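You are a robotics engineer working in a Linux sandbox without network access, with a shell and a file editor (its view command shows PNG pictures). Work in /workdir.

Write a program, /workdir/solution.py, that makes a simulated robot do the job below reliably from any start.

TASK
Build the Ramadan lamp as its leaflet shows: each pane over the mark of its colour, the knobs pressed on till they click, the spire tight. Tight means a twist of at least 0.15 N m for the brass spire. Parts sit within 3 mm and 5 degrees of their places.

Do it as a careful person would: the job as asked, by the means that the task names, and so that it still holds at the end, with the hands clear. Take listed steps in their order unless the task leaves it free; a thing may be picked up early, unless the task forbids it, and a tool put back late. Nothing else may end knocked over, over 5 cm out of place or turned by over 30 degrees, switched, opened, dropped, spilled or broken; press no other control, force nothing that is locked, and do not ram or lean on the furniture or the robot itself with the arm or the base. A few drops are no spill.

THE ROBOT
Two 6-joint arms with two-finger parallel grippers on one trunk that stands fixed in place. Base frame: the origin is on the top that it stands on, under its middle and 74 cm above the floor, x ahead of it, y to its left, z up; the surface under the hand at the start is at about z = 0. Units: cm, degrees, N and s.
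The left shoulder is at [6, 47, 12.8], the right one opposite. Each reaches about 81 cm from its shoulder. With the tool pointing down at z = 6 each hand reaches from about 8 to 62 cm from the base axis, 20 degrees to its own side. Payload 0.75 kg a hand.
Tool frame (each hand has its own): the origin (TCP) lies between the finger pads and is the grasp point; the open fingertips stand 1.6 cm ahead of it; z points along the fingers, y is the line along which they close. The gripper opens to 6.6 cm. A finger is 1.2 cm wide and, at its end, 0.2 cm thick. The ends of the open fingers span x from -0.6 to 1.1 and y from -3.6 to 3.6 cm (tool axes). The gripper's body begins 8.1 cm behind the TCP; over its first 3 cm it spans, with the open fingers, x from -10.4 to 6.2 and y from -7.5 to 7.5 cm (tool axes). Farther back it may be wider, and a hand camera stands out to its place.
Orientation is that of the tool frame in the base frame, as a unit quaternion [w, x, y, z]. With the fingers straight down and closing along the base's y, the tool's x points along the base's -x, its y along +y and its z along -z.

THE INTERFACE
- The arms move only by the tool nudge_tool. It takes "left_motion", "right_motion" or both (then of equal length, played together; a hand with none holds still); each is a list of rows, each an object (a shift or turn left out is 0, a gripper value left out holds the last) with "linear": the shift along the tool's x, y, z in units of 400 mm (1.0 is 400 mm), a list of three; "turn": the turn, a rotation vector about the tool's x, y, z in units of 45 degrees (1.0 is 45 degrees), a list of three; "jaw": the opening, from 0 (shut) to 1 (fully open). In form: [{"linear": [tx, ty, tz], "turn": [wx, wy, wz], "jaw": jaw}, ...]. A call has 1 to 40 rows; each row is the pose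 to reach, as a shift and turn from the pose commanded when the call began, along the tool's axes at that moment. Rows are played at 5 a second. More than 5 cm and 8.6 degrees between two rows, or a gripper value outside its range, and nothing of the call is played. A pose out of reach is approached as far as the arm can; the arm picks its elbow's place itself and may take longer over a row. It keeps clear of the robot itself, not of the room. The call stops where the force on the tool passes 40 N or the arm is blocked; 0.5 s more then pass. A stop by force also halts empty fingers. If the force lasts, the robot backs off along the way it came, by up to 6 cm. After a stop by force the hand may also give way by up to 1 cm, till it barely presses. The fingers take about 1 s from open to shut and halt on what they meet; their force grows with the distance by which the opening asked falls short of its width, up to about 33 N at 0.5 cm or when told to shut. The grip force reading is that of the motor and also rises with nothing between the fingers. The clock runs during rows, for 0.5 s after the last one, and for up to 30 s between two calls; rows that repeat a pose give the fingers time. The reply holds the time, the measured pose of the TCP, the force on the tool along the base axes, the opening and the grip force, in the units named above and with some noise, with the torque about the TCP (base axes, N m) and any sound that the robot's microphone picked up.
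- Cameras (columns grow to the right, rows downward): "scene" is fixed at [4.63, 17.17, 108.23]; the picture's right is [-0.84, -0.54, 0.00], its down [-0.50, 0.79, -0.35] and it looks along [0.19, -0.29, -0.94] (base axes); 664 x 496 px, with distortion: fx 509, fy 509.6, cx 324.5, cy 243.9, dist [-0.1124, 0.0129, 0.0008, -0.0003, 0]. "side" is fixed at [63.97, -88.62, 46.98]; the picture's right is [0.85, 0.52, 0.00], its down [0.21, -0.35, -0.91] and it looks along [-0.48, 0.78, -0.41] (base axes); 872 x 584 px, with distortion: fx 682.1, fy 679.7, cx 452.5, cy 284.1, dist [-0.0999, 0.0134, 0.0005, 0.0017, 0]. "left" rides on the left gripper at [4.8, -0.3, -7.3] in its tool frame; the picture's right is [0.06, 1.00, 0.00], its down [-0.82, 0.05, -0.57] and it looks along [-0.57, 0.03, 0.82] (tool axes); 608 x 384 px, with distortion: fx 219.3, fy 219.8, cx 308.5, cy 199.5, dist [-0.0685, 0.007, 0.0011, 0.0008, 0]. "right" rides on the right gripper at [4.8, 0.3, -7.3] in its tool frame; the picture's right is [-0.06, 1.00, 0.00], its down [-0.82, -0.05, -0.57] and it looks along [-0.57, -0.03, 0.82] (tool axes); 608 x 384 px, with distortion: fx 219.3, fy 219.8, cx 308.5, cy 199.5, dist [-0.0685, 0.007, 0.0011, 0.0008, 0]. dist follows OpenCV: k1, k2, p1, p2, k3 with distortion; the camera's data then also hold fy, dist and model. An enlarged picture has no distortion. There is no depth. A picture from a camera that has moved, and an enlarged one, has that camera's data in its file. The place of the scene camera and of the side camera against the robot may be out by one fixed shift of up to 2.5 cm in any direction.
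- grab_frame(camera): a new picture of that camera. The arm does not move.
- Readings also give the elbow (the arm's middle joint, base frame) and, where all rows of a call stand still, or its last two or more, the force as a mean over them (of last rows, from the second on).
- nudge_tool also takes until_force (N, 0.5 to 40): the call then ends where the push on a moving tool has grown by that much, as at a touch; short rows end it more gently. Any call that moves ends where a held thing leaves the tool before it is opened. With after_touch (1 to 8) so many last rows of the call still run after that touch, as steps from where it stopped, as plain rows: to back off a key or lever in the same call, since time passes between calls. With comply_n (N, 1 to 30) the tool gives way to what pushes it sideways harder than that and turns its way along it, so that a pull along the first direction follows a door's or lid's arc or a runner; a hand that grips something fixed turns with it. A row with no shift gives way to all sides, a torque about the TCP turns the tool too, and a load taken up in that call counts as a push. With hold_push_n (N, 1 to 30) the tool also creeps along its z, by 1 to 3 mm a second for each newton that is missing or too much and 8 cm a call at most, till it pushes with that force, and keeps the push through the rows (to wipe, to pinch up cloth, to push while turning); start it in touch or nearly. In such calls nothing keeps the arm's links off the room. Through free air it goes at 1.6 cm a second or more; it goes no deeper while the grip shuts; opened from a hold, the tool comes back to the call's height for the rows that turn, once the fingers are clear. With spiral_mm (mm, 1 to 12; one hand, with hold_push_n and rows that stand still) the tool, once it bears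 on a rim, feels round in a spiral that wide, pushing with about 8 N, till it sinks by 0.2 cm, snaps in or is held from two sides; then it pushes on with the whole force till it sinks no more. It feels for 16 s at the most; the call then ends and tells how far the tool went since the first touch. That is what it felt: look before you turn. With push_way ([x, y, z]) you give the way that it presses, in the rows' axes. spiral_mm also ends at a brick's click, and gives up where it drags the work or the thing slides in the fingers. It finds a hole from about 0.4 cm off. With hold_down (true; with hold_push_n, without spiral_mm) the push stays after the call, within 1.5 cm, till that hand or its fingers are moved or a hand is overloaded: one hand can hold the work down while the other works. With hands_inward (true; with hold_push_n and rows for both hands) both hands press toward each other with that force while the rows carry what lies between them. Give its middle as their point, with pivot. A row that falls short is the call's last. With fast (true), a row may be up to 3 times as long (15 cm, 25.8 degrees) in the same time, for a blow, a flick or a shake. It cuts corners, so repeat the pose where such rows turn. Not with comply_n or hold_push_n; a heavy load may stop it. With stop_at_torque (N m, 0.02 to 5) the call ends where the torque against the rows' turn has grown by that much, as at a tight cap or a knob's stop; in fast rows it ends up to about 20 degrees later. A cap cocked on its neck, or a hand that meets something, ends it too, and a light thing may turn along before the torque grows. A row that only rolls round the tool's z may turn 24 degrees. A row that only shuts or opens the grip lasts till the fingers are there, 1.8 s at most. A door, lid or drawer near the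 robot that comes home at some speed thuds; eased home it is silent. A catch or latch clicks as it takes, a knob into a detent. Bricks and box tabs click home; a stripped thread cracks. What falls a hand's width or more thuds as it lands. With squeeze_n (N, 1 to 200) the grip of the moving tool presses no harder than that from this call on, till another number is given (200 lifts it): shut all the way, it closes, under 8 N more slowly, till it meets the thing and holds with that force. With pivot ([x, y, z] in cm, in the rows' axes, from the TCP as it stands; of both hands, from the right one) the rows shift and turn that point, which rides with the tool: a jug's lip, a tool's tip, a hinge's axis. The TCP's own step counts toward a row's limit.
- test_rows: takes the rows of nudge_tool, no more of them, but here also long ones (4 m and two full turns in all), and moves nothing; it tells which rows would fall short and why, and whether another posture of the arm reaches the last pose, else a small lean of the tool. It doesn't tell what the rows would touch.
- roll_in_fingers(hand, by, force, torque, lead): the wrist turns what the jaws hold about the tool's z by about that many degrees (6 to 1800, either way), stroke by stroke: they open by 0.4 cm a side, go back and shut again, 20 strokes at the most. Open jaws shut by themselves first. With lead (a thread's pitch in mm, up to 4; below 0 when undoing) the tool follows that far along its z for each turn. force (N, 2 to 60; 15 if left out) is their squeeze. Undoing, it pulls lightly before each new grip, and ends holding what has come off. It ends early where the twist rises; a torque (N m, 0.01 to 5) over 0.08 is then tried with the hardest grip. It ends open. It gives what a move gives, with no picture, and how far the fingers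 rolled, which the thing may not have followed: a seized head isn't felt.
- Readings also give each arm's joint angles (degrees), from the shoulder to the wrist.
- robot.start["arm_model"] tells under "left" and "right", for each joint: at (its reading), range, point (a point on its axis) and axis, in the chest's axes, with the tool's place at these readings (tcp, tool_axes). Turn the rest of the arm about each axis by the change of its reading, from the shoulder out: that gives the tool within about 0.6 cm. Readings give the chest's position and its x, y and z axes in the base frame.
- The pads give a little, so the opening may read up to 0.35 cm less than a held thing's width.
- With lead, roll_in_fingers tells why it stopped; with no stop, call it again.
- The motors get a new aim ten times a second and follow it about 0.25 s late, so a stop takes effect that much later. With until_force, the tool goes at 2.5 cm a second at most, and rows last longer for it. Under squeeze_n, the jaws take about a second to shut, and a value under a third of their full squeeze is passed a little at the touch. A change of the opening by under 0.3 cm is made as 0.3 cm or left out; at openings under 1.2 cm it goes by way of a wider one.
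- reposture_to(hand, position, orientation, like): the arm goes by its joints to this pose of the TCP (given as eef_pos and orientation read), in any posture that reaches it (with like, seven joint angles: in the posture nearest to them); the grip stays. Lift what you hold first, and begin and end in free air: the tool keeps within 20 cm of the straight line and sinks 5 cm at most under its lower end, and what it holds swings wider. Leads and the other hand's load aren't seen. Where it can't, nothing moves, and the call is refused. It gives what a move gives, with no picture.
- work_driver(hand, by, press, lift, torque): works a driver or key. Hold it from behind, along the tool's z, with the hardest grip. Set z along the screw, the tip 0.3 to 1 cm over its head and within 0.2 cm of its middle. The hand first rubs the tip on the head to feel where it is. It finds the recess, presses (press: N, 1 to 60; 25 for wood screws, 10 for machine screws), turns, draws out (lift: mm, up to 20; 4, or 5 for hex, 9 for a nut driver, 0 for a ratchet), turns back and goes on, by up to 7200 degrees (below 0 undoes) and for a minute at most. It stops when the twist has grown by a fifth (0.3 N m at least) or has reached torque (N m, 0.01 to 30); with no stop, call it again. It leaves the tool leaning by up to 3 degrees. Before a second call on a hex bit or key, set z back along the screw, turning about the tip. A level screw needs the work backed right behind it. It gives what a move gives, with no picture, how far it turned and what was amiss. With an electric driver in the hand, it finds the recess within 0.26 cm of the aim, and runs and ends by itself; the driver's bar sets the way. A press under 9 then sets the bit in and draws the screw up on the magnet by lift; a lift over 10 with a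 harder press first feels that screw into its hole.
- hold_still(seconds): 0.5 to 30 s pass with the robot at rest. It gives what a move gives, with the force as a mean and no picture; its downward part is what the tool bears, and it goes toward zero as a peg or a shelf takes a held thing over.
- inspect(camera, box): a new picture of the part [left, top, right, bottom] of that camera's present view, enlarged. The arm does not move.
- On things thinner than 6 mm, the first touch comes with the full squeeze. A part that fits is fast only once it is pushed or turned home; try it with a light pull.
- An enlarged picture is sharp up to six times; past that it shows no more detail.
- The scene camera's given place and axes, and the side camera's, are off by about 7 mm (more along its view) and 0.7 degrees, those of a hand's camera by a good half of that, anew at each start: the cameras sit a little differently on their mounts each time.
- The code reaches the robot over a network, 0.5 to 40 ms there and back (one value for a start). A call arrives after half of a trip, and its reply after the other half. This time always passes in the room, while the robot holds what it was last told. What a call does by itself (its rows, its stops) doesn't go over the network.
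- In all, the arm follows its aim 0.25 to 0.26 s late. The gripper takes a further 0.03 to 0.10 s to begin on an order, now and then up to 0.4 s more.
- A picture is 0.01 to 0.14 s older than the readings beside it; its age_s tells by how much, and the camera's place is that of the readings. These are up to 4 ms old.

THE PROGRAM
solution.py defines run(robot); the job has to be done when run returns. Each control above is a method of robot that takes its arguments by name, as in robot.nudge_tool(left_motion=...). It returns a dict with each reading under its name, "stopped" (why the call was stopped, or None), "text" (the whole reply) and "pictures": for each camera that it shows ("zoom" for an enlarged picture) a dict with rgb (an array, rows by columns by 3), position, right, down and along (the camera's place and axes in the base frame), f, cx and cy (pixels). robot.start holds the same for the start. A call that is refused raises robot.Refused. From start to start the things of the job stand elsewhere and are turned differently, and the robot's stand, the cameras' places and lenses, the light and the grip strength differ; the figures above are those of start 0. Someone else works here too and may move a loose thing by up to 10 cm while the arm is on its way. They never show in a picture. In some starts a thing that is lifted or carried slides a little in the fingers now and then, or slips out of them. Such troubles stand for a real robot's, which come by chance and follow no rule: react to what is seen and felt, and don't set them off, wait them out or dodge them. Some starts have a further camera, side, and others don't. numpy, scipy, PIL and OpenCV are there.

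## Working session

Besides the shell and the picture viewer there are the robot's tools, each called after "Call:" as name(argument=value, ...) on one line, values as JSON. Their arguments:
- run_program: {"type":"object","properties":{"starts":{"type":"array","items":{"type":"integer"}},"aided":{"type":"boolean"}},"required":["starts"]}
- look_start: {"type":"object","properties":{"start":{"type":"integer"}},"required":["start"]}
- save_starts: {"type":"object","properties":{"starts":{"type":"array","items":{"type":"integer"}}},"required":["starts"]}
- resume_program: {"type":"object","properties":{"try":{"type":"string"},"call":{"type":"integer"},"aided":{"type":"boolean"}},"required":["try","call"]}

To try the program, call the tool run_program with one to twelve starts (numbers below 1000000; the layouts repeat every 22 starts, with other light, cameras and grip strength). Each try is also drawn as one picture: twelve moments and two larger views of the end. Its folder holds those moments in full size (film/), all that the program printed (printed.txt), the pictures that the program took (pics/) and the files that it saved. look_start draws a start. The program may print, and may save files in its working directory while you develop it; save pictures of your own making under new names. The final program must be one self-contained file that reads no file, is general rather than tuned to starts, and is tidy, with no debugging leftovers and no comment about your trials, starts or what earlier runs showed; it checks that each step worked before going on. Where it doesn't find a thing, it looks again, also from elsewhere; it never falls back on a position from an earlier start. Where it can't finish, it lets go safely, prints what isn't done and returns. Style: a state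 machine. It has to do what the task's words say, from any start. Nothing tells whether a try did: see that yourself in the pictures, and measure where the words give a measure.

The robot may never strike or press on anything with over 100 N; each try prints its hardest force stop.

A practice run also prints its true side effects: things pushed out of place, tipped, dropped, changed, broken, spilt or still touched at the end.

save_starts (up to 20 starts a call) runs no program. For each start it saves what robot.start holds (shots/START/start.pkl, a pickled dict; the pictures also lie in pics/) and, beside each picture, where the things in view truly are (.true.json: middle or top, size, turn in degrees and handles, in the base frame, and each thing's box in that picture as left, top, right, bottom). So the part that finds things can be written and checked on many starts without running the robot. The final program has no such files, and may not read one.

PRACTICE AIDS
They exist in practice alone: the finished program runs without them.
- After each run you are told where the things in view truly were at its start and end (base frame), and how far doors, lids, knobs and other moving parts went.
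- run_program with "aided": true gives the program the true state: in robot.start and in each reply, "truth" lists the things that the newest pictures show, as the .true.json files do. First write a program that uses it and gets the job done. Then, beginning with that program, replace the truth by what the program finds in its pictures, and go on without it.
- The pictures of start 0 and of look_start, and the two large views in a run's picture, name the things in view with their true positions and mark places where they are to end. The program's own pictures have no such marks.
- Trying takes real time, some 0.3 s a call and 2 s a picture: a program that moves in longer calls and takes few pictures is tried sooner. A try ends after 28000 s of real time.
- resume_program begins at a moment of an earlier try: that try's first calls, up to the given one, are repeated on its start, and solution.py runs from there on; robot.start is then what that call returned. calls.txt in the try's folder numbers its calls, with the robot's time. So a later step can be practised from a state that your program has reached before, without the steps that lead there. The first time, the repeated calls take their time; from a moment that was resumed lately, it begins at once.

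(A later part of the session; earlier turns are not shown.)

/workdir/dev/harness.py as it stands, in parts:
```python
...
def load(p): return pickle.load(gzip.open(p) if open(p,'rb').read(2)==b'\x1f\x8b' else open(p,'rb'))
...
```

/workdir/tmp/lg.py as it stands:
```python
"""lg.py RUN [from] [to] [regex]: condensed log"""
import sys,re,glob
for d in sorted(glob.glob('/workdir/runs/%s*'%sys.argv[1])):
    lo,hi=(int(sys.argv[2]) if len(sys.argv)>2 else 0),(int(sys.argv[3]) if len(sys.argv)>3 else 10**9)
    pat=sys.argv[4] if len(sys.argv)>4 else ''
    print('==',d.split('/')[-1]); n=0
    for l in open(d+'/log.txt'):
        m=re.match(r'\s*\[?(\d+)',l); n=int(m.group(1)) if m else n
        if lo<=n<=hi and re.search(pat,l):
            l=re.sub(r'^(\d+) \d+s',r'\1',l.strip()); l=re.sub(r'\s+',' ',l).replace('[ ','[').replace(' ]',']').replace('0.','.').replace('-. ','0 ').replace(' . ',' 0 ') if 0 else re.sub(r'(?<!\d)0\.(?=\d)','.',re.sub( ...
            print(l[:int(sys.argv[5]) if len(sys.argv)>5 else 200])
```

```bash
cd /workdir; cat src/d_vision.py; cat dev/harness.py
```

```text
from b_arm import *

# ------------------------------------------------------------------------------------------ vision


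def ramp(value, low, high):
    return np.clip((value - low) / (high - low), 0, 1)


FINE = (0.12, 0.08, 0.06)  # how far edges are looked for, round by round, once a shape is nearly in place
TABLE_HUE = np.array([-0.23, 0.11], np.float32)  # logarithms of red and of blue over green


def sample(image, pixels):
    flat = pixels.reshape(-1, pixels.shape[-2], 2).astype(np.float32)
    values = cv2.remap(image, flat, None, cv2.INTER_LINEAR, borderMode=cv2.BORDER_REPLICATE)
    return values.reshape(pixels.shape[:-1] + image.shape[2:])


class View:
    """An undistorted picture of a hand camera."""

    def __init__(self, arm, picture):
        self.arm, self.rgb = arm, picture["rgb"]
        self.focal, self.centre = picture["f"], np.array([picture["cx"], picture["cy"]])
        self.size = np.array(self.rgb.shape[1::-1])
        self.q = joints_for(inv(arm.shoulder) @ camera_pose(picture) @ inv(arm.mount))
        self.width = arm.width
        self.place()

    def place(self):
        """Puts the camera, and the fingers in front of it, where the calibration has them."""
        tool = self.arm.links(self.q)[2]
        self.pose = tool @ self.arm.eye
        self.blockers = [(shape, tool @ pose) for shape, pose in fingers(self.width)]

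    def pixels(self, points):
        local = carry(inv(self.pose), points)
        return local[..., :2] / np.maximum(local[..., 2:], 0.1) * self.focal + self.centre

    def inside(self, pixels, border=3):
        return np.all((pixels >= border) & (pixels < self.size - 1 - border), -1)

    def scale(self, point):
        """Pixels to the cm at a point."""
        return self.focal / np.maximum(carry(inv(self.pose), point)[..., 2], 1)

    def hidden(self, points, bodies):
        local, hidden = carry(inv(self.pose), points), np.zeros(len(points), bool)
        for shape, pose in bodies:
            hidden[~hidden] = shape.hides(inv(self.pose) @ pose, local[~hidden])
        return hidden

    @lru_cache(12)
    def smooth(self, sigma=0.8):
        return cv2.GaussianBlur(self.rgb.astype(np.float32), (0, 0), sigma)

    @lru_cache(12)
    def tint(self, colour):
        """How much each pixel has a colour, from 0 to 1; the table serves as the standard."""
        logs = np.log(self.smooth() + 6)
        hue, light = logs[..., ::2] - logs[..., 1:2], logs[..., 1]
        table = norm(hue[::6, ::6] - TABLE_HUE) < 0.13
        table.flat[0] |= not table.any()
        warm, cold = np.moveaxis(hue - (np.median(hue[::6, ::6][table], 0) if table.mean() > 0.05 else TABLE_HUE), -1, 0)
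        light = light - np.median(light[::6, ::6][table])
        if colour == "brass":
            return ramp(warm - cold, 0.64, 1.04) * ramp(warm, 0.98, 0.78) * ramp(warm, 0.08, 0.23)
        if colour == "red":
            return ramp(warm, 0.5, 0.75) * ramp(warm + cold, -0.1, 0.15)
        if colour == "green":
            return ramp(warm, 0.15, 0) * ramp(warm + cold, -0.2, -0.45)
        if colour == "blue":
            return ramp(cold, 0.12, 0.35)
        if colour == "table":
            return ramp(np.hypot(warm, cold), 0.24, 0.14) * ramp(light, -1.0, -0.7)
        pale = ramp(warm, 0.08, 0.18) * ramp(warm, 0.6, 0.5) * ramp(cold, -0.75, -0.55)
        if colour == "white":
            return pale * ramp(light, -0.3, 0.35)
        wood = pale * ramp(cold, -0.12, -0.22) * ramp(light, 0.75, 0.55)
        return wood if colour == "wood" else np.maximum(wood, np.maximum(self.tint("red"), self.tint("green")))

    @lru_cache(4)
    def edge_distances(self):
        """For each of eight directions, how many pixels away the nearest edge with such a normal is."""
        gx, gy = (cv2.Sobel(self.smooth(1.2), -1, *order) for order in ((1, 0), (0, 1)))
        edges = cv2.Canny(gx.astype(np.int16), gy.astype(np.int16), 8, 18, L2gradient=True) > 0
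        angle = np.degrees(np.arctan2(2 * np.sum(gx * gy, -1), np.sum(gx ** 2 - gy ** 2, -1))) / 2
        return np.array([cv2.distanceTransform((~edges | (abs(wrap(angle - 22.5 * k, 180)) > 17)).astype(np.uint8), cv2.DIST_L2, 3)
                         for k in range(8)])

    def silhouette(self, bodies):
        mask = np.zeros(self.size[::-1], np.uint8)
        for shape, pose in bodies:
            local = carry(inv(self.pose) @ pose, shape.corners)
            corners = local[shape.triangles]
            showing = (corners[..., 2].max(1) > 0.5) & (np.linalg.det(corners) < 0)
            for triangle in np.round(8 * self.pixels(carry(pose, shape.corners))).astype(np.int32)[shape.triangles[showing]]:
                cv2.fillConvexPoly(mask, triangle, 1, shift=3)
        return mask

    def uncovered(self, bodies):
        """A mask of the pixels that show neither these bodies nor the fingers."""
        return 1 - cv2.dilate(self.silhouette(self.blockers + list(bodies)), np.ones((5, 5), np.uint8))

    def edges(self, shape, pose, others, spacing, outline_only=False):
        """Points on the visible edges (in the shape's axes) and the edges' normals in the picture."""
        ends = shape.corners[shape.edges]
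        facing = np.einsum("eki,ei->ek", shape.beside, carry(inv(pose), self.pose[:3, 3]) - ends[:, 0]) > 0
        chosen = facing[:, 0] != facing[:, 1]
        if not outline_only:
            chosen |= shape.creased & facing.all(1)
        ends, outward = ends[chosen], shape.beside[chosen].sum(1)
        tips = self.pixels(carry(pose, ends))
        astray = np.any((tips.max(1) < 0) | (tips.min(1) > self.size), 1)
        lengths = np.minimum(norm(tips[:, 1] - tips[:, 0]), 2000) * ~astray
        total = np.cumsum(lengths)
        marks = np.arange(spacing / 2, lengths.sum(), spacing)
        edge = np.searchsorted(total, marks)
        along = ends[edge, 1] - ends[edge, 0]
        points = ends[edge, 1] - along * ((total[edge] - marks) / lengths[edge])[:, None]
        world = carry(pose, points)
        pixels = self.pixels(world)
        normals = unit(self.pixels(carry(pose, points + 0.001 * along)) - pixels)[:, ::-1] * (1, -1)
        normals *= np.sign(np.sum(normals * (self.pixels(carry(pose, points + 0.01 * outward[edge])) - pixels), 1))[:, None]
        keep = self.inside(pixels)
        keep[keep] = ~self.hidden(world[keep], self.blockers + list(others) + [(shape, pose)])
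        if outline_only:
            beyond = np.c_[(pixels + 2 * normals - self.centre) / self.focal, np.ones(len(pixels))] * 500
            keep[keep] = ~shape.hides(inv(self.pose) @ pose, beyond[keep])
        return points[keep], normals[keep]

    def nearest_edges(self, pixels, normals, reach):
        """How far along each normal the likeliest change of colour lies, and whether there is one."""
        pitch = max(0.5, reach / 12)
        offsets, image = np.arange(-14, 15) * pitch, self.smooth(max(0.8, round(0.7 * pitch, 1)))
        line = pixels[:, None] + normals[:, None] * offsets[:, None]
        across = (normals[:, ::-1] * (1, -1))[:, None] * 1.5 * max(pitch, 1)
        profile = sum(sample(image, line + side * across) for side in (-1, 0, 1)) / 3
        slope = norm(profile[:, 2:] - profile[:, :-2]) / (2 * pitch)
        peaks = (slope[:, 1:-1] >= slope[:, 2:]) & (slope[:, 1:-1] > slope[:, :-2])
        merit = np.sqrt(slope[:, 1:-1]) * peaks * np.exp(-0.5 * (offsets[2:-2] / (0.6 * reach)) ** 2)
        best = merit.argmax(1)
        left, top, right = (slope[np.arange(len(best)), best + k] for k in range(3))
        finer = np.clip(0.5 * (left - right) / np.minimum(left - 2 * top + right, -1e-6), -0.5, 0.5)
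        return offsets[best + 2] + pitch * finer, ramp(top * max(pitch, 1), 1.0, 5.0) * peaks.any(1)


def match_outline(shape, colour, pose, views, spread, axes, others=(), blurs=(0.8, 0.4, 0.2, 0.1)):
    """Searches at random for the pose at which the outline best parts the colour from the rest.

    spread holds the doubts in shift and turn along the given axes. Gives the pose and the mean contrast.
    """
    chance, tints = np.random.default_rng(0), [view.tint(colour) for view in views]
    for blur in np.repeat(blurs, 2):
        steps = chance.normal(size=(300, 6)) * spread * blur / blurs[0] * np.linspace(0, 1, 300)[:, None]
        moves = axes @ motion(steps) @ inv(axes)
        score, count = np.zeros(len(steps)), 0
        for view, image in zip(views, tints):
            scale = view.scale(carry(pose, shape.middle))
            points, normals = view.edges(shape, pose, others, max(2.0, shape.radius * scale / 20), True)
            if len(points):
                reach = max(1.0, blur * scale)
                image = cv2.blur(image, (2 * int(reach) + 1,) * 2)
                pixels = view.pixels(carry(moves @ pose, points))
                contrast = sample(image, pixels - normals * reach) - sample(image, pixels + normals * reach)
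                score += np.sum(contrast * view.inside(pixels, 0), 1)
                count += len(points)
        pose, axes = moves[score.argmax()] @ pose, moves[score.argmax()] @ axes
    return pose, score.max() / (count + 5)


@dataclass
class Sighting:
    """A shape in a view. The doubts with the listed numbers move it, the first one first."""
    view: View
    shape: Shape
    pose: np.ndarray
    others: list
    doubts: tuple = (0,)
    agreeing: float = 0.0  # the share of its edges that the picture bears out
    points: int = 0


def match_together(sightings, doubts, reaches=(0.3, 0.2, 0.12, 0.08, 0.06)):
    """Draws the shapes' edges onto those in the pictures; each doubt is a pair of axes and a spread along them."""
    axes, spread = np.array([d[0] for d in doubts]), np.concatenate([d[1] for d in doubts])
    x = np.zeros(len(spread))
    for reach in reaches:
        moves = axes @ motion((x + np.vstack([0 * x, 1e-3 * np.eye(len(x))])).reshape(len(x) + 1, -1, 6)) @ inv(axes)
        found = [np.zeros((0, len(x) + 5))]
        for number, sighting in enumerate(sightings):
            view, trials = sighting.view, sighting.pose
            for doubt in sighting.doubts:
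                trials = moves[:, doubt] @ trials
            scale = view.scale(carry(trials[0], sighting.shape.middle))
            spacing = np.clip(sighting.shape.radius * scale / 30, 2, 8)
            points, normals = view.edges(sighting.shape, trials[0], sighting.others, spacing)
            if len(points):
                world = carry(trials, points)
                pixels, scale = view.pixels(world), view.scale(world[0])
                offsets, strength = view.nearest_edges(pixels[0], normals, max(2.0, reach * np.median(scale)))
                slopes = np.sum((pixels[1:] - pixels[0]) * normals, -1) / 1e-3
                columns = [*slopes / scale, offsets / scale, strength, np.maximum(0.015, 0.6 / scale), max(1, len(points) / 50), number]
                found.append(np.transpose(np.broadcast_arrays(*columns)))
        slopes, (offsets, strength, noise, crowding, owner) = np.vstack(found)[:, :len(x)], np.vstack(found)[:, len(x):].T
        step = np.zeros(len(x))
        for tolerance in (0.6, 0.3, 0.2, 0.15):
            misfit = (offsets - slopes @ step) / np.maximum(tolerance * reach, noise)
            weights = strength / (1 + misfit ** 2) ** 2 / noise ** 2 / crowding
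            step = np.linalg.solve(slopes.T * weights @ slopes + np.diag(spread ** -2.0), slopes.T * weights @ offsets - x / spread ** 2)
        x = x + step
    moves = axes @ motion(x.reshape(-1, 6)) @ inv(axes)
    for number, sighting in enumerate(sightings):
        for doubt in sighting.doubts:
            sighting.pose = moves[doubt] @ sighting.pose
        sighting.points = np.sum(owner == number)
        sighting.agreeing = np.sum((strength * (abs(offsets - slopes @ step) < 2 * noise))[owner == number]) / (sighting.points + 5)


def likely_moves(sightings, axes, limits, count):
    """Different motions, within limits along the axes, that bring the shapes' edges near like edges in the pictures."""
    chance, outlines = np.random.default_rng(0), []
    for sighting in sightings:
        view, shape = sighting.view, sighting.shape
        scale = view.scale(carry(sighting.pose, shape.middle))
        points, normals = view.edges(shape, sighting.pose, sighting.others, np.clip(shape.radius * scale / 15, 2, 16))
        some = chance.permutation(len(points))[:120]
        outlines.append((view, scale, carry(sighting.pose, points[some]), np.round(heading(normals[some]) / 22.5).astype(int) % 8))
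    points = np.vstack([carry(inv(axes), outline[2]) for outline in outlines] + [UP])[None]
    levers = np.r_[1, 1, 1, np.radians(norm(np.cross(np.eye(3)[:, None], points)).max(1))]
    steps = chance.uniform(-1, 1, (5000, 6)) * limits * np.linspace(0, 1, 5000)[:, None] ** 0.2
    grain = np.prod(2 * (limits * levers)[limits > 0]) ** (1 / np.sum(limits > 0)) / len(steps) ** (1 / np.sum(limits > 0))
    for reach in np.geomspace(max(1.3 * grain, 0.12), 0.06, 4):
        moves, score = axes @ motion(steps) @ inv(axes), np.zeros(len(steps))
        for view, scale, world, direction in outlines:
            column, row = np.moveaxis(np.clip(np.round(view.pixels(carry(moves, world))), 0, view.size - 1).astype(int), -1, 0)
            score += np.exp(-(view.edge_distances()[direction, row, column] / max(reach * scale, 1.3)) ** 2).sum(1)
        ranked, best = steps[np.argsort(-score)], []
        while len(ranked) and len(best) < 20:
            best.append(ranked[0])
            ranked = ranked[norm((ranked - ranked[0]) * levers) > max(1.5 * reach, 0.25)]
        nudges = chance.normal(size=(60, 1, 6)) * np.linspace(0, 0.8 * reach, 60)[:, None, None] * (limits > 0) / np.maximum(levers, 0.01)
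        steps = (best + nudges).reshape(-1, 6)
    return axes @ motion(best[:count]) @ inv(axes)


def agreeing(sightings):
    return sum(s.agreeing * s.points for s in sightings) / max(1, sum(s.points for s in sightings))


def search_edges(sightings, axes, spread, limits, count=8):
    """Gives the sightings of one shape the pose, within wide limits, at which most of its edges are borne out."""
    trials = []
    for move in [np.eye(4), *likely_moves(sightings, axes, np.array(limits, float), count)]:
        moved = [replace(sighting, pose=move @ sighting.pose, doubts=(0,)) for sighting in sightings]
        match_together(moved, [(move @ axes, spread)], FINE)
        corners = sightings[0].shape.corners
        trials.append((agreeing(moved) - 0.03 * norm(carry(moved[0].pose, corners) - carry(sightings[0].pose, corners)).mean(), moved))
    for sighting, best in zip(sightings, max(trials, key=lambda trial: trial[0])[1]):
        sighting.pose, sighting.agreeing, sighting.points = best.pose, best.agreeing, best.points


def overlap(shape, colour, poses, views, others=()):
    """For each pose, how well the shape's silhouette and the patch of its colour coincide, from 0 to 1."""
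    common, either = np.zeros(len(poses)), np.full(len(poses), 1e-6)
    for view in views:
        masks = [view.silhouette([(shape, pose)]) for pose in poses]
        reach = 2 * int(0.4 * view.scale(carry(poses[0], shape.middle))) + 3
        window = (cv2.dilate(np.max(masks, 0), np.ones((reach, reach), np.uint8)) & view.uncovered(others)) > 0
        tint, area = view.tint(colour)[window], view.scale(carry(poses[0], shape.middle)) ** 2
        common += [np.minimum(mask[window], tint).sum() / area for mask in masks]
        either += [np.maximum(mask[window], tint).sum() / area for mask in masks]
    return common / either


def photograph(arm, point=None, radius=0.0):
    """A picture by the arm's camera: all of its view, or enlarged round a point."""
    arm.rest()
    size = np.array(arm.lens["size"], float)
    middle, half = size / 2, size / 2
    if point is not None:
        local = carry(inv(arm.tool @ arm.eye), point)
        half = half * np.clip(arm.lens["f"] * radius / local[2] / half[1], 1 / 6, 1)
        middle = np.clip(local[:2] / local[2] * arm.lens["f"] + (arm.lens["cx"], arm.lens["cy"]), half, size - half)
    reply = arm.robot.inspect(camera=arm.side, box=[*(middle - half).tolist(), *(middle + half).tolist()])
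    return View(arm, reply["pictures"]["zoom"])
import os; os.environ["OPENBLAS_NUM_THREADS"]="1"
import re,sys,pickle,time,copy,glob; sys.path.insert(0,'/workdir/src')
import numpy as np
np.set_printoptions(precision=2,suppress=True,linewidth=200)
class Proxy:
    """counts calls, logs truth; not pickled"""
    def __init__(s,robot): s._r=robot; s.start=robot.start; s.Refused=robot.Refused; s.n=0; s.truth=[]; s.t=0; s.on_truth=lambda t:0
    def __getattr__(s,name):
        if name.startswith('__'): raise AttributeError(name)
        f=getattr(s._r,name)
        def call(**k):
            s.n+=1; r=f(**k); s.t=r.get('time_s',s.t)
            if 'truth' in r: s.truth=r['truth']; name=='inspect' and s.on_truth(s.truth)
            t=r.get('text','')
            odd=[l for l in t.split('\n') if not re.match(r'(left_|right_|time_s|chest |stops so far|(left|right) joints allow)',l)]
            if name=='inspect': odd=[l for l in odd if 'heard' in l]
            if odd or r.get('stopped'): log('   [%d]'%s.n,r.get('stopped'),' / '.join(odd)[:400])
            return r
        return call
    def __reduce__(s): return (type(None),())
def log(*a):
    with open('log.txt','a') as f: print(*a,file=f)
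import gzip
def dump(name,obj):
    with gzip.open(name+'.pkl','wb',1) as f: pickle.dump(obj,f)
def load(p): return pickle.load(gzip.open(p) if open(p,'rb').read(2)==b'\x1f\x8b' else open(p,'rb'))
def revive(b,robot):
    for a in b.arms: a.robot=robot
def noter(robot,pics=True):
    """replacement for note(): logs words and writes overlay pictures"""
    import cv2
    from show import bgr,dots,mont
    def note(*a,view=None,bodies=(),sightings=None,moves=None):
        log('%d %ds'%(robot.n,robot.t),*a)
        if not pics: return
        if view is not None:
            im=bgr(view)
            for s,p in bodies: dots(im,view,s,p)
            cv2.imwrite('n%04d.jpg'%robot.n,im)
        if sightings:
            ims={}
            for s in sightings:
                p=s.pose
                dots(ims.setdefault(id(s.view),bgr(s.view)),s.view,s.shape,p,(255,0,255) if s.doubts[0]==0 else (255,255,0),s.others,sp=4)
            mont(list(ims.values()),'n%04d.jpg'%robot.n,len(ims),500)
            if pics>1: dump('s%04d'%robot.n,(sightings,moves))
    return note
import copyreg
def _kind(name):
    import e2_things
    return next(k for k in e2_things.KINDS if k.name==name)
def _shape(name):
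    import c_shapes
    return c_shapes.FINGERS[name] if name in (1,-1) else getattr(c_shapes,name)
def byref():
    import e2_things,c_shapes
    copyreg.pickle(e2_things.Kind,lambda k:(_kind,(k.name,)))
    names={id(v):k for k,v in vars(c_shapes).items() if isinstance(v,c_shapes.Shape)}; names.update({id(v):k for k,v in c_shapes.FINGERS.items()})
    copyreg.pickle(c_shapes.Shape,lambda s:(_shape,(names[id(s)],)))
```

```bash
cd /workdir/tmp; python3 lg.py 039_start7 1000 3000 'SETBACK|move |heard|state (search|find|recons|press|regrip)| T ' 170 | head -120
```

```text
== 039_start7
1027 move left 0 0 seat
[1054] T held green pane off [-.28 -.16 .09] tilt 0
[1121] T green pane [22.2 11.6 8.1] 13.0 0
1129 move right 0 0 seat
[1152] T held six-sided collar off [-.27 -.16 .04] tilt 1
[1190] T six-sided collar [23.4 6.1 13.2] -107.0 0
1199 move right 30 60 seat
[1250] None heard: snap
1263 move left 15 15 [9. 21.16 .65]
[1267] T corner knob [46.2 13.3 .6] -13.0 90
1267 SETBACK the knob is not where it was
1267 state search
1292 move right 0 90 seat
1466 SETBACK the knob does not go in
1466 state reconsider
1466 move on False
1487 move right 15 75 seat
[1509] T held corner knob off [-.1 -.11 -.33] tilt 1
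[1565] T corner knob [31.1 6.1 16.2] -28.0 17
1575 SETBACK the knob does not go in
1575 state reconsider
1575 move on True
1628 SETBACK row 1 steps farther than a row can; nothing moved
[1632] T corner knob [29.8 7.5 15.1] -28.0 0
1635 SETBACK the knob is not home
1635 state press_home
1636 SETBACK no free way for the arm
1641 SETBACK the knob is not home
1641 state press_home
1690 SETBACK the knob is not home
1690 state press_home
1708 SETBACK the left arm was stopped: stopped in row 1 (left hand): the held thing left the tool; the commanded pose is now the measured one
1716 SETBACK the knob is not home
1716 state press_home
1737 SETBACK the left arm was stopped: stopped in row 1 (left hand): the held thing left the tool; the commanded pose is now the measured one
1738 SETBACK the left arm was stopped: stopped in row 1 (left hand): the held thing left the tool; the commanded pose is now the measured one
1746 SETBACK the knob is not home
1746 state press_home
1791 SETBACK the knob is not home
1791 state press_home
[1819] None heard: snap
1833 move right 45 45 seat
[1857] T held corner knob off [-.11 .01 -.27] tilt 0
[1896] None heard: snap
[1902] T corner knob [21.5 -.1 14.9] -19.0 0
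1905 SETBACK the knob is not home
1905 state regrip
[1931] None heard: pop
[1936] T six-sided frame [22.5 3. 8.] -106.0 6
[1936] T battery candle [22.5 3. 8.6] -170.0 6
[1936] T red pane [23.8 -2.3 9.3] -166.0 6
[1936] T green pane [27.8 1.6 9.1] -106.0 6
[1936] T red pane [17. 4.6 8.5] -106.0 6
[1936] T green pane [18.4 -.8 9.1] -46.0 6
[1936] T red pane [26.5 7. 8.5] -46.0 6
[1936] T green pane [21.1 8.5 8.2] 14.0 6
[1936] T six-sided collar [22.3 3.6 13.9] -106.0 6
[1936] T corner knob [28.6 5.3 15.6] -85.0 6
[1936] T held corner knob off [.05 -.09 -.33] tilt 10
1937 SETBACK the frame is not where it was
1937 state find_lamp
[1941] T held corner knob off [.31 -.16 -.27] tilt 10
[1948] T held corner knob off [.41 -.27 -.17] tilt 10
1951 state reconsider
1951 move on True
[1955] T held corner knob off [.12 -.27 -.38] tilt 10
1956 SETBACK the frame is not where it was
1956 state find_lamp
1957 SETBACK the left camera cannot face the frame
1957 state reconsider
1957 move on False
1959 SETBACK the right arm was stopped: stopped in row 19 (right hand): the force on the tool passed its limit at 44 N (the readings are from after the stop); the command
1959 state reconsider
1959 move on True
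[1963] T six-sided frame [22.4 6.4 7.9] -97.0 5
[1963] T battery candle [22.3 6.4 8.5] -161.0 5
[1963] T red pane [24.5 1.3 9.2] -157.0 5
[1963] T green pane [27.9 5.8 9.] -97.0 5
[1963] T red pane [16.8 7.2 8.5] -97.0 5
[1963] T green pane [19. 2. 8.9] -37.0 5
[1963] T red pane [25.7 11. 8.5] -37.0 5
[1963] T green pane [20.1 11.6 8.2] 23.0 5
[1963] T six-sided collar [22.1 6.9 13.8] -97.0 5
[1963] T corner knob [28.1 9.5 15.5] -76.0 5
[1963] T held corner knob off [.26 0. -.35] tilt 9
1964 SETBACK the frame is not where it was
1964 state find_lamp
1965 SETBACK the left camera cannot face the frame
1965 state reconsider
1965 move on False
1966 SETBACK the right arm was stopped: stopped in row 18 (right hand): the force on the tool passed its limit at 40 N (the readings are from after the stop); the command
1966 state reconsider
1966 move on True
[1970] T held corner knob off [-.21 -.11 -.39] tilt 10
1971 SETBACK the frame is not where it was
1971 state find_lamp
1972 SETBACK the left camera cannot face the frame
1972 state reconsider
1972 move on False
1973 SETBACK the right arm was stopped: stopped in row 25 (right hand): the force on the tool passed its limit at 43 N (the readings are from after the stop); the command
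1973 state reconsider
1973 move on True
[1978] T six-sided frame [21.9 10. 7.9] -94.0 5
[1978] T battery candle [21.8 10.1 8.5] -158.0 5
[1978] T red pane [24.3 5.1 9.2] -154.0 5
[1978] T green pane [27.4 9.7 8.9] -94.0 5
[1978] T red pane [16.3 10.5 8.5] -94.0 5
[1978] T green pane [18.8 5.5 8.9] -34.0 5
[1978] T red pane [25. 14.8 8.5] -34.0 5
[1978] T green pane [19.4 15.1 8.2] 26.0 5
[1978] T six-sided collar [21.7 10.5 13.8] -94.0 5
[1978] T corner knob [27.4 13.5 15.5] -73.0 5
[1978] T held corner knob off [-.22 .09 -.44] tilt 10
1979 SETBACK the frame is not where it was
1979 state find_lamp
1980 SETBACK the left camera cannot face the frame
1980 state reconsider
1980 move on False
[1992] T six-sided frame [20.1 14.5 7.3] -109.0 0
```

```bash
cd /workdir/tmp; python3 lg.py 039_start7 1833 1937 '' 190 | grep -v ' T .*\(pane\|candle\)' | head -60
```

```text
== 039_start7
1833 locate knob .9 .82 [18.82 -13.12 .64] 90
1833 move right 45 45 seat
1838 locate knob .87 .77 [19.01 -13.12 .66] 90
1851 at grip .14 [-.01 .05 .15] [.5 -3.8 3.]
1852 width 1.19
1854 state deliver
[1857] T held corner knob off [-.11 .01 -.27] tilt 0
1858 sight knob [-.11 -.04 .24 .29 -.67 .35] base [.04 .06 .04] [0. -0. -0.] .80/127 .85/167 .85/304
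1867 sight knob [-.27 -.04 .42 .21 -1.09 .31] base [.03 .04 .04] [.09 .03 -.03] .77/127 .76/168 .84/160 .85/321 .39/44 .69/590
1867 off [-.03 0. 1.06 -.52 -1.12 -.25]
1877 over [-.12 -.06 .9] [-.2 -.9 -.7]
1882 in .08 [-.07 -.03 .32] [1.6 1.7 .9]
1886 home .65 [-.06 .08 -.23] [3.5 -.5 9.7]
1892 sight knob [-.19 .18 .07 .31 9.68 .21] base [-.17 .04 .06] [-.07 -.05 .1] .55/91 .78/119 .87/176 .83/351 .32/56 .55/641
1892 off [-.05 .3 -.34 -.17 10.55 .6]
1892 state fasten
1893 press .8 [-3.6 -4.3 5.9] 1.19
1894 press .79 [-1.2 -3.2 9.] 1.19
1895 press .77 [1.3 -1. 14.] 1.19
[1896] None heard: snap
1896 press .65 [-.2 .3 16.3] 1.16
1900 state check
[1902] T corner knob [21.5 -.1 14.9] -19.0 0
1905 sight knob [-.19 .05 -.34 .24 .53 .27] base [-.17 -.01 .06] [-.06 -.02 .03] .46/116 .77/142 .84/137 .89/300 .34/47 .50/637
1905 seated [-.25 .19 -.41 -.08 .32 1.14] .63
1905 SETBACK the knob is not home
1905 state regrip
1913 sight knob [.08 -.24 .01 .56 -1.52 .72] base [-.02 .03 .05] [-0. -0. 0.] .68/122 .83/497 .87/491
1927 at grip .02 [-.04 .05 .02] [2. 7.4 2.]
1928 width 1.13
1930 state deliver
[1931] None heard: pop
[1936] T six-sided frame [22.5 3. 8.] -106.0 6
[1936] T six-sided collar [22.3 3.6 13.9] -106.0 6
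[1936] T corner knob [28.6 5.3 15.6] -85.0 6
[1936] T held corner knob off [.05 -.09 -.33] tilt 10
1937 sight knob [-.01 .12 -.45 -.27 10.36 -.02] base [-.94 -2.44 .07] [-0. -0. -0.] .74/131 .14/708 .27/808
1937 SETBACK the frame is not where it was
1937 state recover
1937 state find_lamp
```

```bash
cd /workdir/tmp; python3 lg.py 039 1000 3000 'heard|^[0-9]+ [0-9]+s move (l|r)|seated|SETBACK' 110 | awk '/==/{print;next}{printf "%s | ", $0} /seated/{print ""}' | cut -c1-330 | head -130
```

```text
== 039_start0
1037 seated [.01 -.04 .01 -.11 -.09 .03] .97 | 
1042 move right 0 15 [18.8 -7.56 .65] | 1081 move right 30 60 seat | 1102 SETBACK the right arm was stopped: stopped in row 1 (right hand): the held thing left the tool; the comma | 1127 move right 30 30 [5.4 -27.4 .65] | 1162 move right 30 60 seat | [1215] None heard: snap | 1224 seated [.01 -.01 .03 -.3 -.59 1.44] .78 | 
1229 move left 30 60 seat | [1295] None heard: snap | 1304 seated [-0. -0. .03 -.48 .22 -1.] .78 | 
1308 move right 30 60 seat | [1369] None heard: snap | 1378 seated [.01 -.02 .03 -.76 -.23 2.97] .78 | 
1383 SETBACK the knob is not where it was | 1405 move left 15 75 seat | [1457] None heard: snap | 1466 seated [.02 -.02 -.06 .03 -.02 -1.35] .82 | 
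1471 move right 30 60 seat | [1525] None heard: snap | 1534 seated [.01 -.01 .02 -.18 -.28 1.35] .82 | 
1539 move left 0 0 [23.8 25.56 .65] | 1584 move left 45 45 seat | [1644] None heard: snap | 1653 seated [.06 -.03 -.15 -.11 .44 -2.98] .75 | 
1658 move right 20 20 seat | 1729 seated [.02 -.05 -.01 -.13 .01 .12] .81 | 
1733 move left 0 0 seat | 1803 seated [.04 .02 -0. -.12 .13 1.63] .84 | 
1808 move left 15 15 seat | 1871 seated [-0. 0. -0. .29 0. -.2] .81 | 
1878 move left 22 22 [24.61 30.2 1.25] | 1923 move left 38 52 [37.8 6. 0.] | 1972 move left 0 0 seat | 2039 SETBACK the left arm was stopped: stopped in row 2 (left hand): the held thing left the tool; the command | 2048 seated [-.03 .01 .32 .16 -.32 -.23] .96 | 
2048 SETBACK the spire is not home | 2249 seated [-.02 -0. -.07 .26 -.1 1.69] .95 | 
== 039_start1
1003 move left 10 10 seat | 1097 seated [.01 -.16 -.02 -1.23 -.11 -.08] .91 | 
1101 move right 0 0 seat | 1166 seated [-.02 -0. .01 0. -.02 -.15] .97 | 
1171 move right 30 60 seat | [1226] None heard: snap | 1235 seated [.01 .01 .03 .12 .09 1.33] .77 | 
1239 move right 30 60 seat | 1245 SETBACK the knob is not where it was | 1270 move right 15 75 seat | [1324] None heard: snap | [1325] None heard: pop | 1333 seated [.01 .02 .13 .22 -.07 1.7] .76 | 
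1338 move left 45 45 seat | [1405] None heard: snap | 1414 seated [.02 .01 0. 2.15 .85 1.97] .82 | 
1420 SETBACK there is no room to grip the knob | 1425 move right 0 90 seat | 1493 seated [-0. -0. .1 -.16 -.79 -2.45] .7 | 
1493 SETBACK the knob is not home | 1533 seated [.04 -.04 .04 .08 .35 -4.23] .8 | 
1537 seated [.04 -.04 .06 -0. .62 -5.05] .77 | 
1541 move left 30 60 seat | [1602] None heard: snap | 1611 seated [.02 -0. .09 .2 1.47 -.65] .8 | 
1617 SETBACK there is no room to grip the knob | 1621 SETBACK there is no room to grip the knob | 1625 SETBACK there is no room to grip the knob | 1628 SETBACK there is no room to grip the knob | 1631 SETBACK there is no room to grip the knob | 1634 SETBACK there is no room to grip the knob | 1637 SETBACK there is no room to gri
1144 SETBACK the green pane does not go in | 1254 seated [.45 .13 .01 .57 -.38 .34] .92 | 
1260 move left 0 0 seat | 1357 seated [0. .12 -.01 .51 -.31 .03] .81 | 
1362 move left 0 0 seat | 1489 seated [-.38 -.1 .01 -.35 -.14 .33] .82 | 
1493 move right 0 0 seat | 1559 seated [-.02 -.04 .01 -.09 .05 .06] .96 | 
1564 move right 30 60 seat | [1620] None heard: snap | 1629 seated [-.03 .07 .17 -.55 -.01 3.85] .73 | 
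1636 move right 15 75 seat | [1690] None heard: snap | 1699 seated [.01 -0. .03 -.31 -.31 -.23] .82 | 
1704 move right 15 15 [35. -7.04 .65] | 1744 move left 31 60 seat | [1822] None heard: snap | 1831 seated [-.02 .02 -.15 .59 .45 2.] .8 | 
1835 move right 30 60 seat | [1896] None heard: snap | 1905 seated [-0. -0. .03 .05 -.12 1.47] .77 | 
1910 move right 44 45 seat | [1964] None heard: snap | 1973 seated [-0. .05 -.02 -.64 .24 1.57] .72 | 
1978 move left 30 60 seat | [2046] None heard: snap | 2055 seated [-.02 .02 .02 .29 .2 2.39] .8 | 
2060 move right 20 20 seat | 2137 seated [-.02 -.05 -0. .25 .17 .07] .79 | 
2141 move left 0 0 seat | 2211 seated [-.01 -.06 -.02 -.01 .19 1.08] .82 | 
2216 move left 30 30 seat | 2285 seated [0. .01 .01 -.05 .28 .62] .87 | 
2290 move left 0 0 [31.21 28.4 1.25] | 2336 move left 52 38 [30. 19.4 0.] | 2378 move left 0 0 seat | 2441 SETBACK the left arm was stopped: stopped in row 2 (left hand): the held thing left the tool; the command | 2450 seated [-.04 0. .35 -.02 -.33 -.05] .95 | 
2450 SETBACK the spire is not home | 2643 seated [-.01 -0. -.05 .14 -.16 2.09] .94 | 
== 039_start4
1069 seated [-.01 .02 .01 -.04 -.54 .23] .88 | 
1074 move right 0 0 seat | 1136 seated [.02 .01 .01 .01 -.01 .01] .96 | 
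1141 move right 15 75 seat | 1211 seated [.03 -0. .21 -.25 .1 2.57] .78 | 
1211 SETBACK the knob is not home | 1251 seated [0. -.01 .13 .47 1.38 3.35] .8 | 
1255 seated [0. -.01 .13 .46 1.14 2.01] .8 | 
1255 SETBACK the knob is not home | [1274] None heard: snap | 1284 seated [-.01 -0. .03 .22 .35 4.35] .82 | 
1289 move left 15 75 seat | [1349] None heard: snap | 1358 seated [-.02 -.01 -.01 -.04 .07 -.46] .8 | 
1364 move left 15 0 [33. 1.96 .65] | 1409 move left 45 45 seat | [1506] None heard: snap | 1515 seated [.04 .01 -.01 .37 .98 -.55] .83 | 
1519 move right 30 60 seat | 1536 SETBACK the fingers do not get down beside the knob | 1541 move right 30 60 seat | [1598] None heard: snap | 1607 seated [-0. .01 .01 .03 -1.02 -1.91] .81 | 
1613 move right 45 45 seat | [1676] None heard: snap | 1685 seated [-.01 -.01 .04 -1.12 -.51 -2.87] .86 | 
1692 move right 45 45 seat | 1698 SETBACK the right arm was stopped: out of reach | 1704 move right 44 45 seat | 1710 SETBACK the right arm was stopped: out of reach | 1713 SETBACK the right arm was stopped: out of reach | 1717 move right 45 45 seat | 1724 SETBACK the right arm was stopped: out of reach | 1729 move right 45 45 s
1000 SETBACK there is no room to grip the knob | 1004 move left 15 75 seat | [1060] None heard: snap | 1069 seated [.03 -.01 .04 -.27 -.13 1.32] .8 | 
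1073 move right 45 45 seat | [1126] None heard: snap | 1135 seated [-.01 .01 .03 .26 -.01 1.35] .79 | 
1140 move right 0 90 seat | 1200 SETBACK row 1 steps farther than a row can; nothing moved | 1201 SETBACK the right arm was stopped: stopped in row 1 (right hand): the force on the tool passed its limit  | 1206 seated [-.02 -.04 .16 -1.15 .45 -15.5] .75 | 
1206 SETBACK the knob is not home | [1238] None heard: snap | 1249 seated [.01 -.03 .04 -.31 .04 -15.36] .82 | 
1254 move right 45 45 seat | [1311] None heard: snap | 1320 seated [-.01 -.03 -.03 -1. -.76 3.86] .79 | 
1325 move right 45 45 seat | 1391 SETBACK row 1 steps farther than a row can; nothing moved | 1398 seated [-.01 -.07 -.01 .76 .15 -1.04] .78 | 
1398 SETBACK the knob is not home | 1399 SETBACK no free way for the arm | 1404 seated [-0. -.05 .01 1.02 .47 -1.05] .79 | 
1404 SETBACK the knob is not home | [1433] None heard: snap | 1444 seated [-.01 -.01 .02 -.3 .1 .91] .81 | 
1450 SETBACK there is no room to grip the knob | 1453 SETBACK there is no room to grip the knob | 1456 SETBACK there is no room to grip the knob | 1459 SETBACK there is no room to grip the knob | 1463 SETBACK there is no room to grip the knob | 1466 SETBACK there is no room to grip the knob | 1469 SETBACK there is no room to gri
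1043 seated [.43 -.1 .02 -.24 -.1 -.04] .71 | 
1047 move right 0 0 seat | 1107 seated [-.02 -.03 .02 -.1 -.04 -0.] .94 | 
1112 move right 30 60 seat | [1172] None heard: snap | [1173] None heard: pop | 1181 seated [.02 -.01 .15 -.13 .43 -1.9] .82 | 
1186 move left 15 75 seat | [1246] None heard: snap | 1255 seated [-.01 -.01 .04 -1.08 .34 -1.59] .81 | 
1259 move right 45 45 seat | [1316] None heard: snap | 1325 seated [.01 .04 -.02 -1.42 -.05 .24] .77 | 
1332 move right 45 45 seat | [1389] None heard: snap | 1398 seated [.01 -0. -.03 .08 .46 1.04] .79 | 
1404 move right 46 45 seat | 1408 SETBACK the knob is not where it was | 1431 move right 45 45 seat | [1488] None heard: snap | 1497 seated [0. .01 .01 -.88 -.9 .17] .79 | 
1504 move right 45 45 seat | 1509 SETBACK the knob is not where it was | 1532 move right 45 45 seat | 1536 SETBACK the knob is not where it was | 1560 move right 45 45 seat | 1564 SETBACK the knob is not where it was | 1587 move right 45 45 seat | 1591 SETBACK the knob is not where it was | 1614 move right 45 45 seat | 1619 SETB
1023 seated [-.28 -.06 -.31 -.67 .04 -.33] .79 | 
1027 move left 0 0 seat | 1124 seated [-.26 -.13 .02 -.78 -.1 .2] .81 | 
1129 move right 0 0 seat | 1193 seated [0. -0. -.3 -.04 -0. -.01] .7 | 
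1199 move right 30 60 seat | [1250] None heard: snap | 1259 seated [-.01 .01 .01 -.27 -.07 -2.8] .82 | 
1263 move left 15 15 [9. 21.16 .65] | 1267 SETBACK the knob is not where it was | 1292 move right 0 90 seat | 1466 SETBACK the knob does not go in | 1487 move right 15 75 seat | 1575 SETBACK the knob does not go in | 1628 SETBACK row 1 steps farther than a row can; nothing moved | 1635 seated [.02 -.01 -.21 .08 .07 4.39] .71 | 
1635 SETBACK the knob is not home | 1636 SETBACK no free way for the arm | 1641 seated [.02 .02 .12 .27 -.11 4.05] .71 | 
1641 SETBACK the knob is not home | 1686 seated [-.01 .02 .16 .2 -.17 3.01] .81 | 
1690 seated [-.01 .02 .15 .05 -.02 2.98] .83 | 
1690 SETBACK the knob is not home | 1708 SETBACK the left arm was stopped: stopped in row 1 (left hand): the held thing left the tool; the command | 1716 seated [-0. -.02 .14 -1.1 .21 3.84] .77 | 
1716 SETBACK the knob is not home | 1737 SETBACK the left arm was stopped: stopped in row 1 (left hand): the held thing left the tool; the command | 1738 SETBACK the left arm was stopped: stopped in row 1 (left hand): the held thing left the tool; the command | 1746 seated [-0. -.01 .14 .46 -.23 2.8] .77 | 
1746 SETBACK the knob is not home | 1787 seated [0. .03 .11 -.16 -.07 3.88] .79 | 
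1791 seated [0. .02 .12 -.22 -.06 6.17] .77 | 
1791 SETBACK the knob is not home | [1819] None heard: snap | 1829 seated [-.02 -.03 -0. -.05 -.16 7.06] .75 | 
1833 move right 45 45 seat | [1896] None heard: snap | 1905 seated [-.25 .19 -.41 -.08 .32 1.14] .63 | 
1905 SETBACK the knob is not home | [1931] None heard: pop | 1937 SETBACK the frame is not where it was | 1956 SETBACK the frame is not where it was | 1957 SETBACK the left camera cannot face the frame | 1959 SETBACK the right arm was stopped: stopped in row 19 (right hand): the force on the tool passed its limit | 1964 SETBACK 
1019 seated [-.03 -.04 .01 -.07 .05 .03] .95 | 
1024 move right 25 5 [34.8 -7.24 .65] | 1064 move left 45 45 seat | 1071 SETBACK the knob is not where it was | 1099 move left 30 60 seat | [1152] None heard: snap | 1161 seated [.02 -0. .03 -.19 -.19 -1.12] .79 | 
1165 move right 31 60 seat | [1234] None heard: snap | 1243 seated [.02 .02 0. -.37 .16 1.16] .75 | 
1248 move right 30 30 [11.8 -20.16 .65] | 1292 move right 45 45 seat | [1354] None heard: snap | [1356] None heard: pop | [1357] None heard: snap | 1363 seated [.03 -.02 -.02 -.55 -.54 .21] .8 | 
1370 move right 45 45 seat | [1434] None heard: snap | 1443 seated [.02 -0. -.03 -.22 1.08 -.24] .78 | 
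1450 move right 45 45 seat | [1507] None heard: snap | 1516 seated [-.1 .05 .02 .38 .57 -1.82] .75 | 
1520 move left 45 45 seat | 1598 seated [-.02 -.08 .16 .15 -.36 -.55] .85 | 
1598 SETBACK the knob is not home | 1618 SETBACK the left arm was stopped: stopped in row 1 (left hand): the held thing left the tool; the command | 1625 seated [.01 -.02 .08 .21 .7 -1.3] .78 | 
1625 SETBACK the knob is not home | 1626 SETBACK the left arm was stopped: stopped in row 2 (left hand): the held thing left the tool; the command | 1631 seated [-.03 .02 .13 .28 .35 -3.26] .82 | 
1631 SETBACK the knob is not home | 1671 seated [-.05 -.04 .05 .1 .77 -2.55] .76 | 
1675 seated [-.05 -.03 .07 -0. 1.1 -2.19] .78 | 
1679 move right 20 20 seat | 1752 seated [-.03 -.06 -.01 -.01 .08 .04] .81 | 
1756 move left 0 0 seat | 1829 seated [.01 .04 -0. -.19 .12 -1.88] .86 | 
1834 move left 0 0 seat | 1901 seated [0. .03 -.02 -.1 .28 -1.37] .8 | 
1905 move right 38 52 [38.2 6.2 0.] | 1954 move left 0 0 seat | 2188 seated [-.02 -.01 -.07 .16 -.24 -.9] .95 | 
```

```bash
cd /workdir/tmp; python3 lg.py 039_start1 1305 1333 '' 150; python3 lg.py 039_start6 1160 1181 '' 150; python3 lg.py 039_start8 1340 1363 '' 150; sed -n '1168,1180p' ../runs/039_start6/calls.txt | cut -c1-300
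```

```text
== 039_start1
1307 over [.01 -.02 .93] [1.2 1.5 1.]
1310 in -.26 [.01 .03 .24] [-2.6 -2.5 .5]
1312 home .71 [.04 .03 .15] [.6 -1. 5.5]
1318 sight knob [-.03 .02 -.01 .09 .3 -.24] base [.05 .04 -.03] [.03 .02 -.01] .73/142 .77/149 .80/216 .74/325 .91/140 .79/150
1318 off [-.01 .03 .15 .15 .58 -.02]
1318 state fasten
1319 press .79 [-2.9 -2.6 5.5] 1.19
1320 press .78 [.4 .5 9.8] 1.19
1321 press .77 [1.6 1. 12.5] 1.19
1322 press .73 [-3.8 -5.3 17.5] 1.19
1323 press .72 [-3.6 -4.4 19.8] 1.19
[1324] None heard: snap
1324 press .7 [3.4 4.6 22.9] 1.19
[1325] None heard: pop
1328 state check
[1330] T corner knob [25.3 .9 15.1] -37.0 0
1333 sight knob [-.01 .07 .11 .11 -.07 1.97] base [.01 .05 -.01] [.09 .01 .01] .73/169 .79/198 .80/160 .76/366 .91/146 .78/152
1333 seated [.01 .02 .13 .22 -.07 1.7] .76
1333 state choose
1333 state fetch
== 039_start6
1160 home .62 [-.04 .1 .15] [2.4 .9 7.6]
1166 sight knob [-.02 0. -.03 -.04 1.19 -.07] base [.02 -.06 -.02] [-.05 -.03 .04] .74/108 .78/146 .72/218 .75/123 .70/221 .83/639
1166 off [.03 -.05 .15 -.28 .55 -.46]
1166 state fasten
1167 press .79 [-4.3 -7.1 4.2] 1.15
1168 press .79 [2.4 2.3 11.] 1.15
1169 press .78 [-2.2 -5.7 13.9] 1.15
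1170 press .77 [3.3 2.5 20.1] 1.15
1171 press .72 [1.2 1.2 22.3] 1.15
[1172] None heard: snap
1172 press .69 [3.7 3.9 26.] 1.15
[1173] None heard: pop
1176 state check
1181 sight knob [-.02 -.06 .13 -.05 .35 -1.81] base [.05 -.06 -.01] [-.08 -.03 .03] .81/195 .84/186 .83/124 .85/126 .74/309 .82/677
1181 seated [.02 -.01 .15 -.13 .43 -1.9] .82
1181 state choose
1181 state fetch
== 039_start8
1342 in .14 [-.02 0. .33] [1.2 -.9 1.6]
1344 home .58 [-.02 .05 .11] [3.4 1.7 11.2]
1350 sight knob [.01 -0. -.03 .02 -1.36 -.25] base [-.06 -.05 -.01] [-.02 .03 -.01] .62/135 .78/165 .57/16 .77/60 .81/156 .91/773
1350 off [0. .01 .12 .28 -.68 .16]
1350 state fasten
1351 press .79 [1.7 2.8 9.1] 1.18
1352 press .79 [1.5 4.5 13.2] 1.18
1353 press .79 [-.7 -1.4 15.1] 1.18
[1354] None heard: snap
1354 press .69 [-.5 .2 16.9] 1.18
[1356] None heard: pop
[1357] None heard: snap
1358 state check
[1360] T corner knob [14.6 2.3 14.9] -5.0 0
1363 sight knob [.05 .02 -.05 -.58 -.59 .18] base [-0. -.05 -.03] [-.04 0. 0.] .75/117 .83/155 .17/1 .66/79 .89/170 .89/777
1363 seated [.03 -.02 -.02 -.55 -.54 .21] .8
1363 state choose
1363 state fetch
1168 1223.1 s nudge_tool
1169 1223.8 s nudge_tool
1170 1224.5 s nudge_tool
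1171 1225.4 s nudge_tool
1172 1226.1 s nudge_tool
1173 1226.8 s nudge_tool
1174 1227.9 s nudge_tool
1175 1229.8 s nudge_tool
1176 1230.8 s nudge_tool
1177 1231.8 s hold_still
1178 1231.8 s inspect
1179 1231.8 s inspect
1180 1231.8 s inspect
```

```bash
cd /workdir/tmp; python3 - <<'E'
import json,glob,numpy as np
for n in range(12):
    seen={}
    for f in sorted(glob.glob(f'/workdir/shots/{n}/pics/*.true.json')):
        d=json.load(open(f)); d=d if isinstance(d,list) else d.get('things',d)
        for t in d:
            seen[(t['name'],tuple(np.round(t['centre'],0)))]=t
    print(n,' '.join('%s(%.0f,%.0f,%.1f;%d)'%(k[0].split()[-1][:3],*t['centre'],t.get('yaw',0)) for k,t in seen.items() if any(w in k[0] for w in('knob','frame','spire'))))
E
```

```text
0 fra(30,0,7.3;-79) kno(12,-36,0.6;147) kno(18,5,0.6;-168) kno(11,-19,0.6;-5) kno(32,-13,0.6;-102)
1 fra(33,-1,7.3;-89) kno(9,4,0.6;158) kno(19,-4,0.6;-118) kno(29,-13,1.9;-73) kno(47,4,0.6;125)
2 fra(38,-12,7.3;1) kno(12,-22,0.6;73) kno(23,1,0.6;-19) kno(26,-17,0.6;114) kno(19,-12,0.6;-11)
3 fra(20,7,7.3;-28) kno(12,-13,0.6;0) kno(16,-31,1.8;-86) kno(27,-34,0.6;17) kno(39,-7,0.6;-49)
4 fra(17,-2,7.3;91) kno(28,6,0.6;29) kno(12,-32,0.6;-119) kno(32,-2,0.6;93) kno(6,-9,0.6;154)
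5 fra(27,10,7.3;2) kno(9,2,0.6;-173) kno(40,19,0.6;-136) kno(28,-23,0.6;49) kno(11,-23,0.6;121)
6 fra(30,-3,7.3;174) kno(40,-16,0.6;7) kno(12,-7,0.6;121) kno(22,-15,0.6;-165) kno(-2,-28,0.6;54)
7 fra(31,8,7.3;-91) kno(49,4,0.6;-89) kno(16,-35,0.6;-130) kno(28,-37,0.6;-67) kno(19,-13,0.6;72)
8 fra(33,-1,7.3;-88) kno(38,15,0.6;176) kno(17,-4,0.6;-55) kno(48,-1,0.6;142) kno(29,-27,0.6;16)
9 fra(33,0,7.3;-94) kno(54,-30,0.6;-151) kno(34,-12,0.6;-170) kno(24,-35,1.9;85) kno(17,-15,0.6;-24)
10 fra(30,12,7.3;13) kno(31,-18,0.6;-168) kno(43,6,0.6;139) kno(32,-5,0.6;14) kno(16,-8,0.6;61)
11 fra(28,5,7.3;-90) kno(12,6,0.6;-66) kno(6,-8,0.6;-76) kno(15,-0,0.6;-80) kno(44,-2,0.6;94)
```

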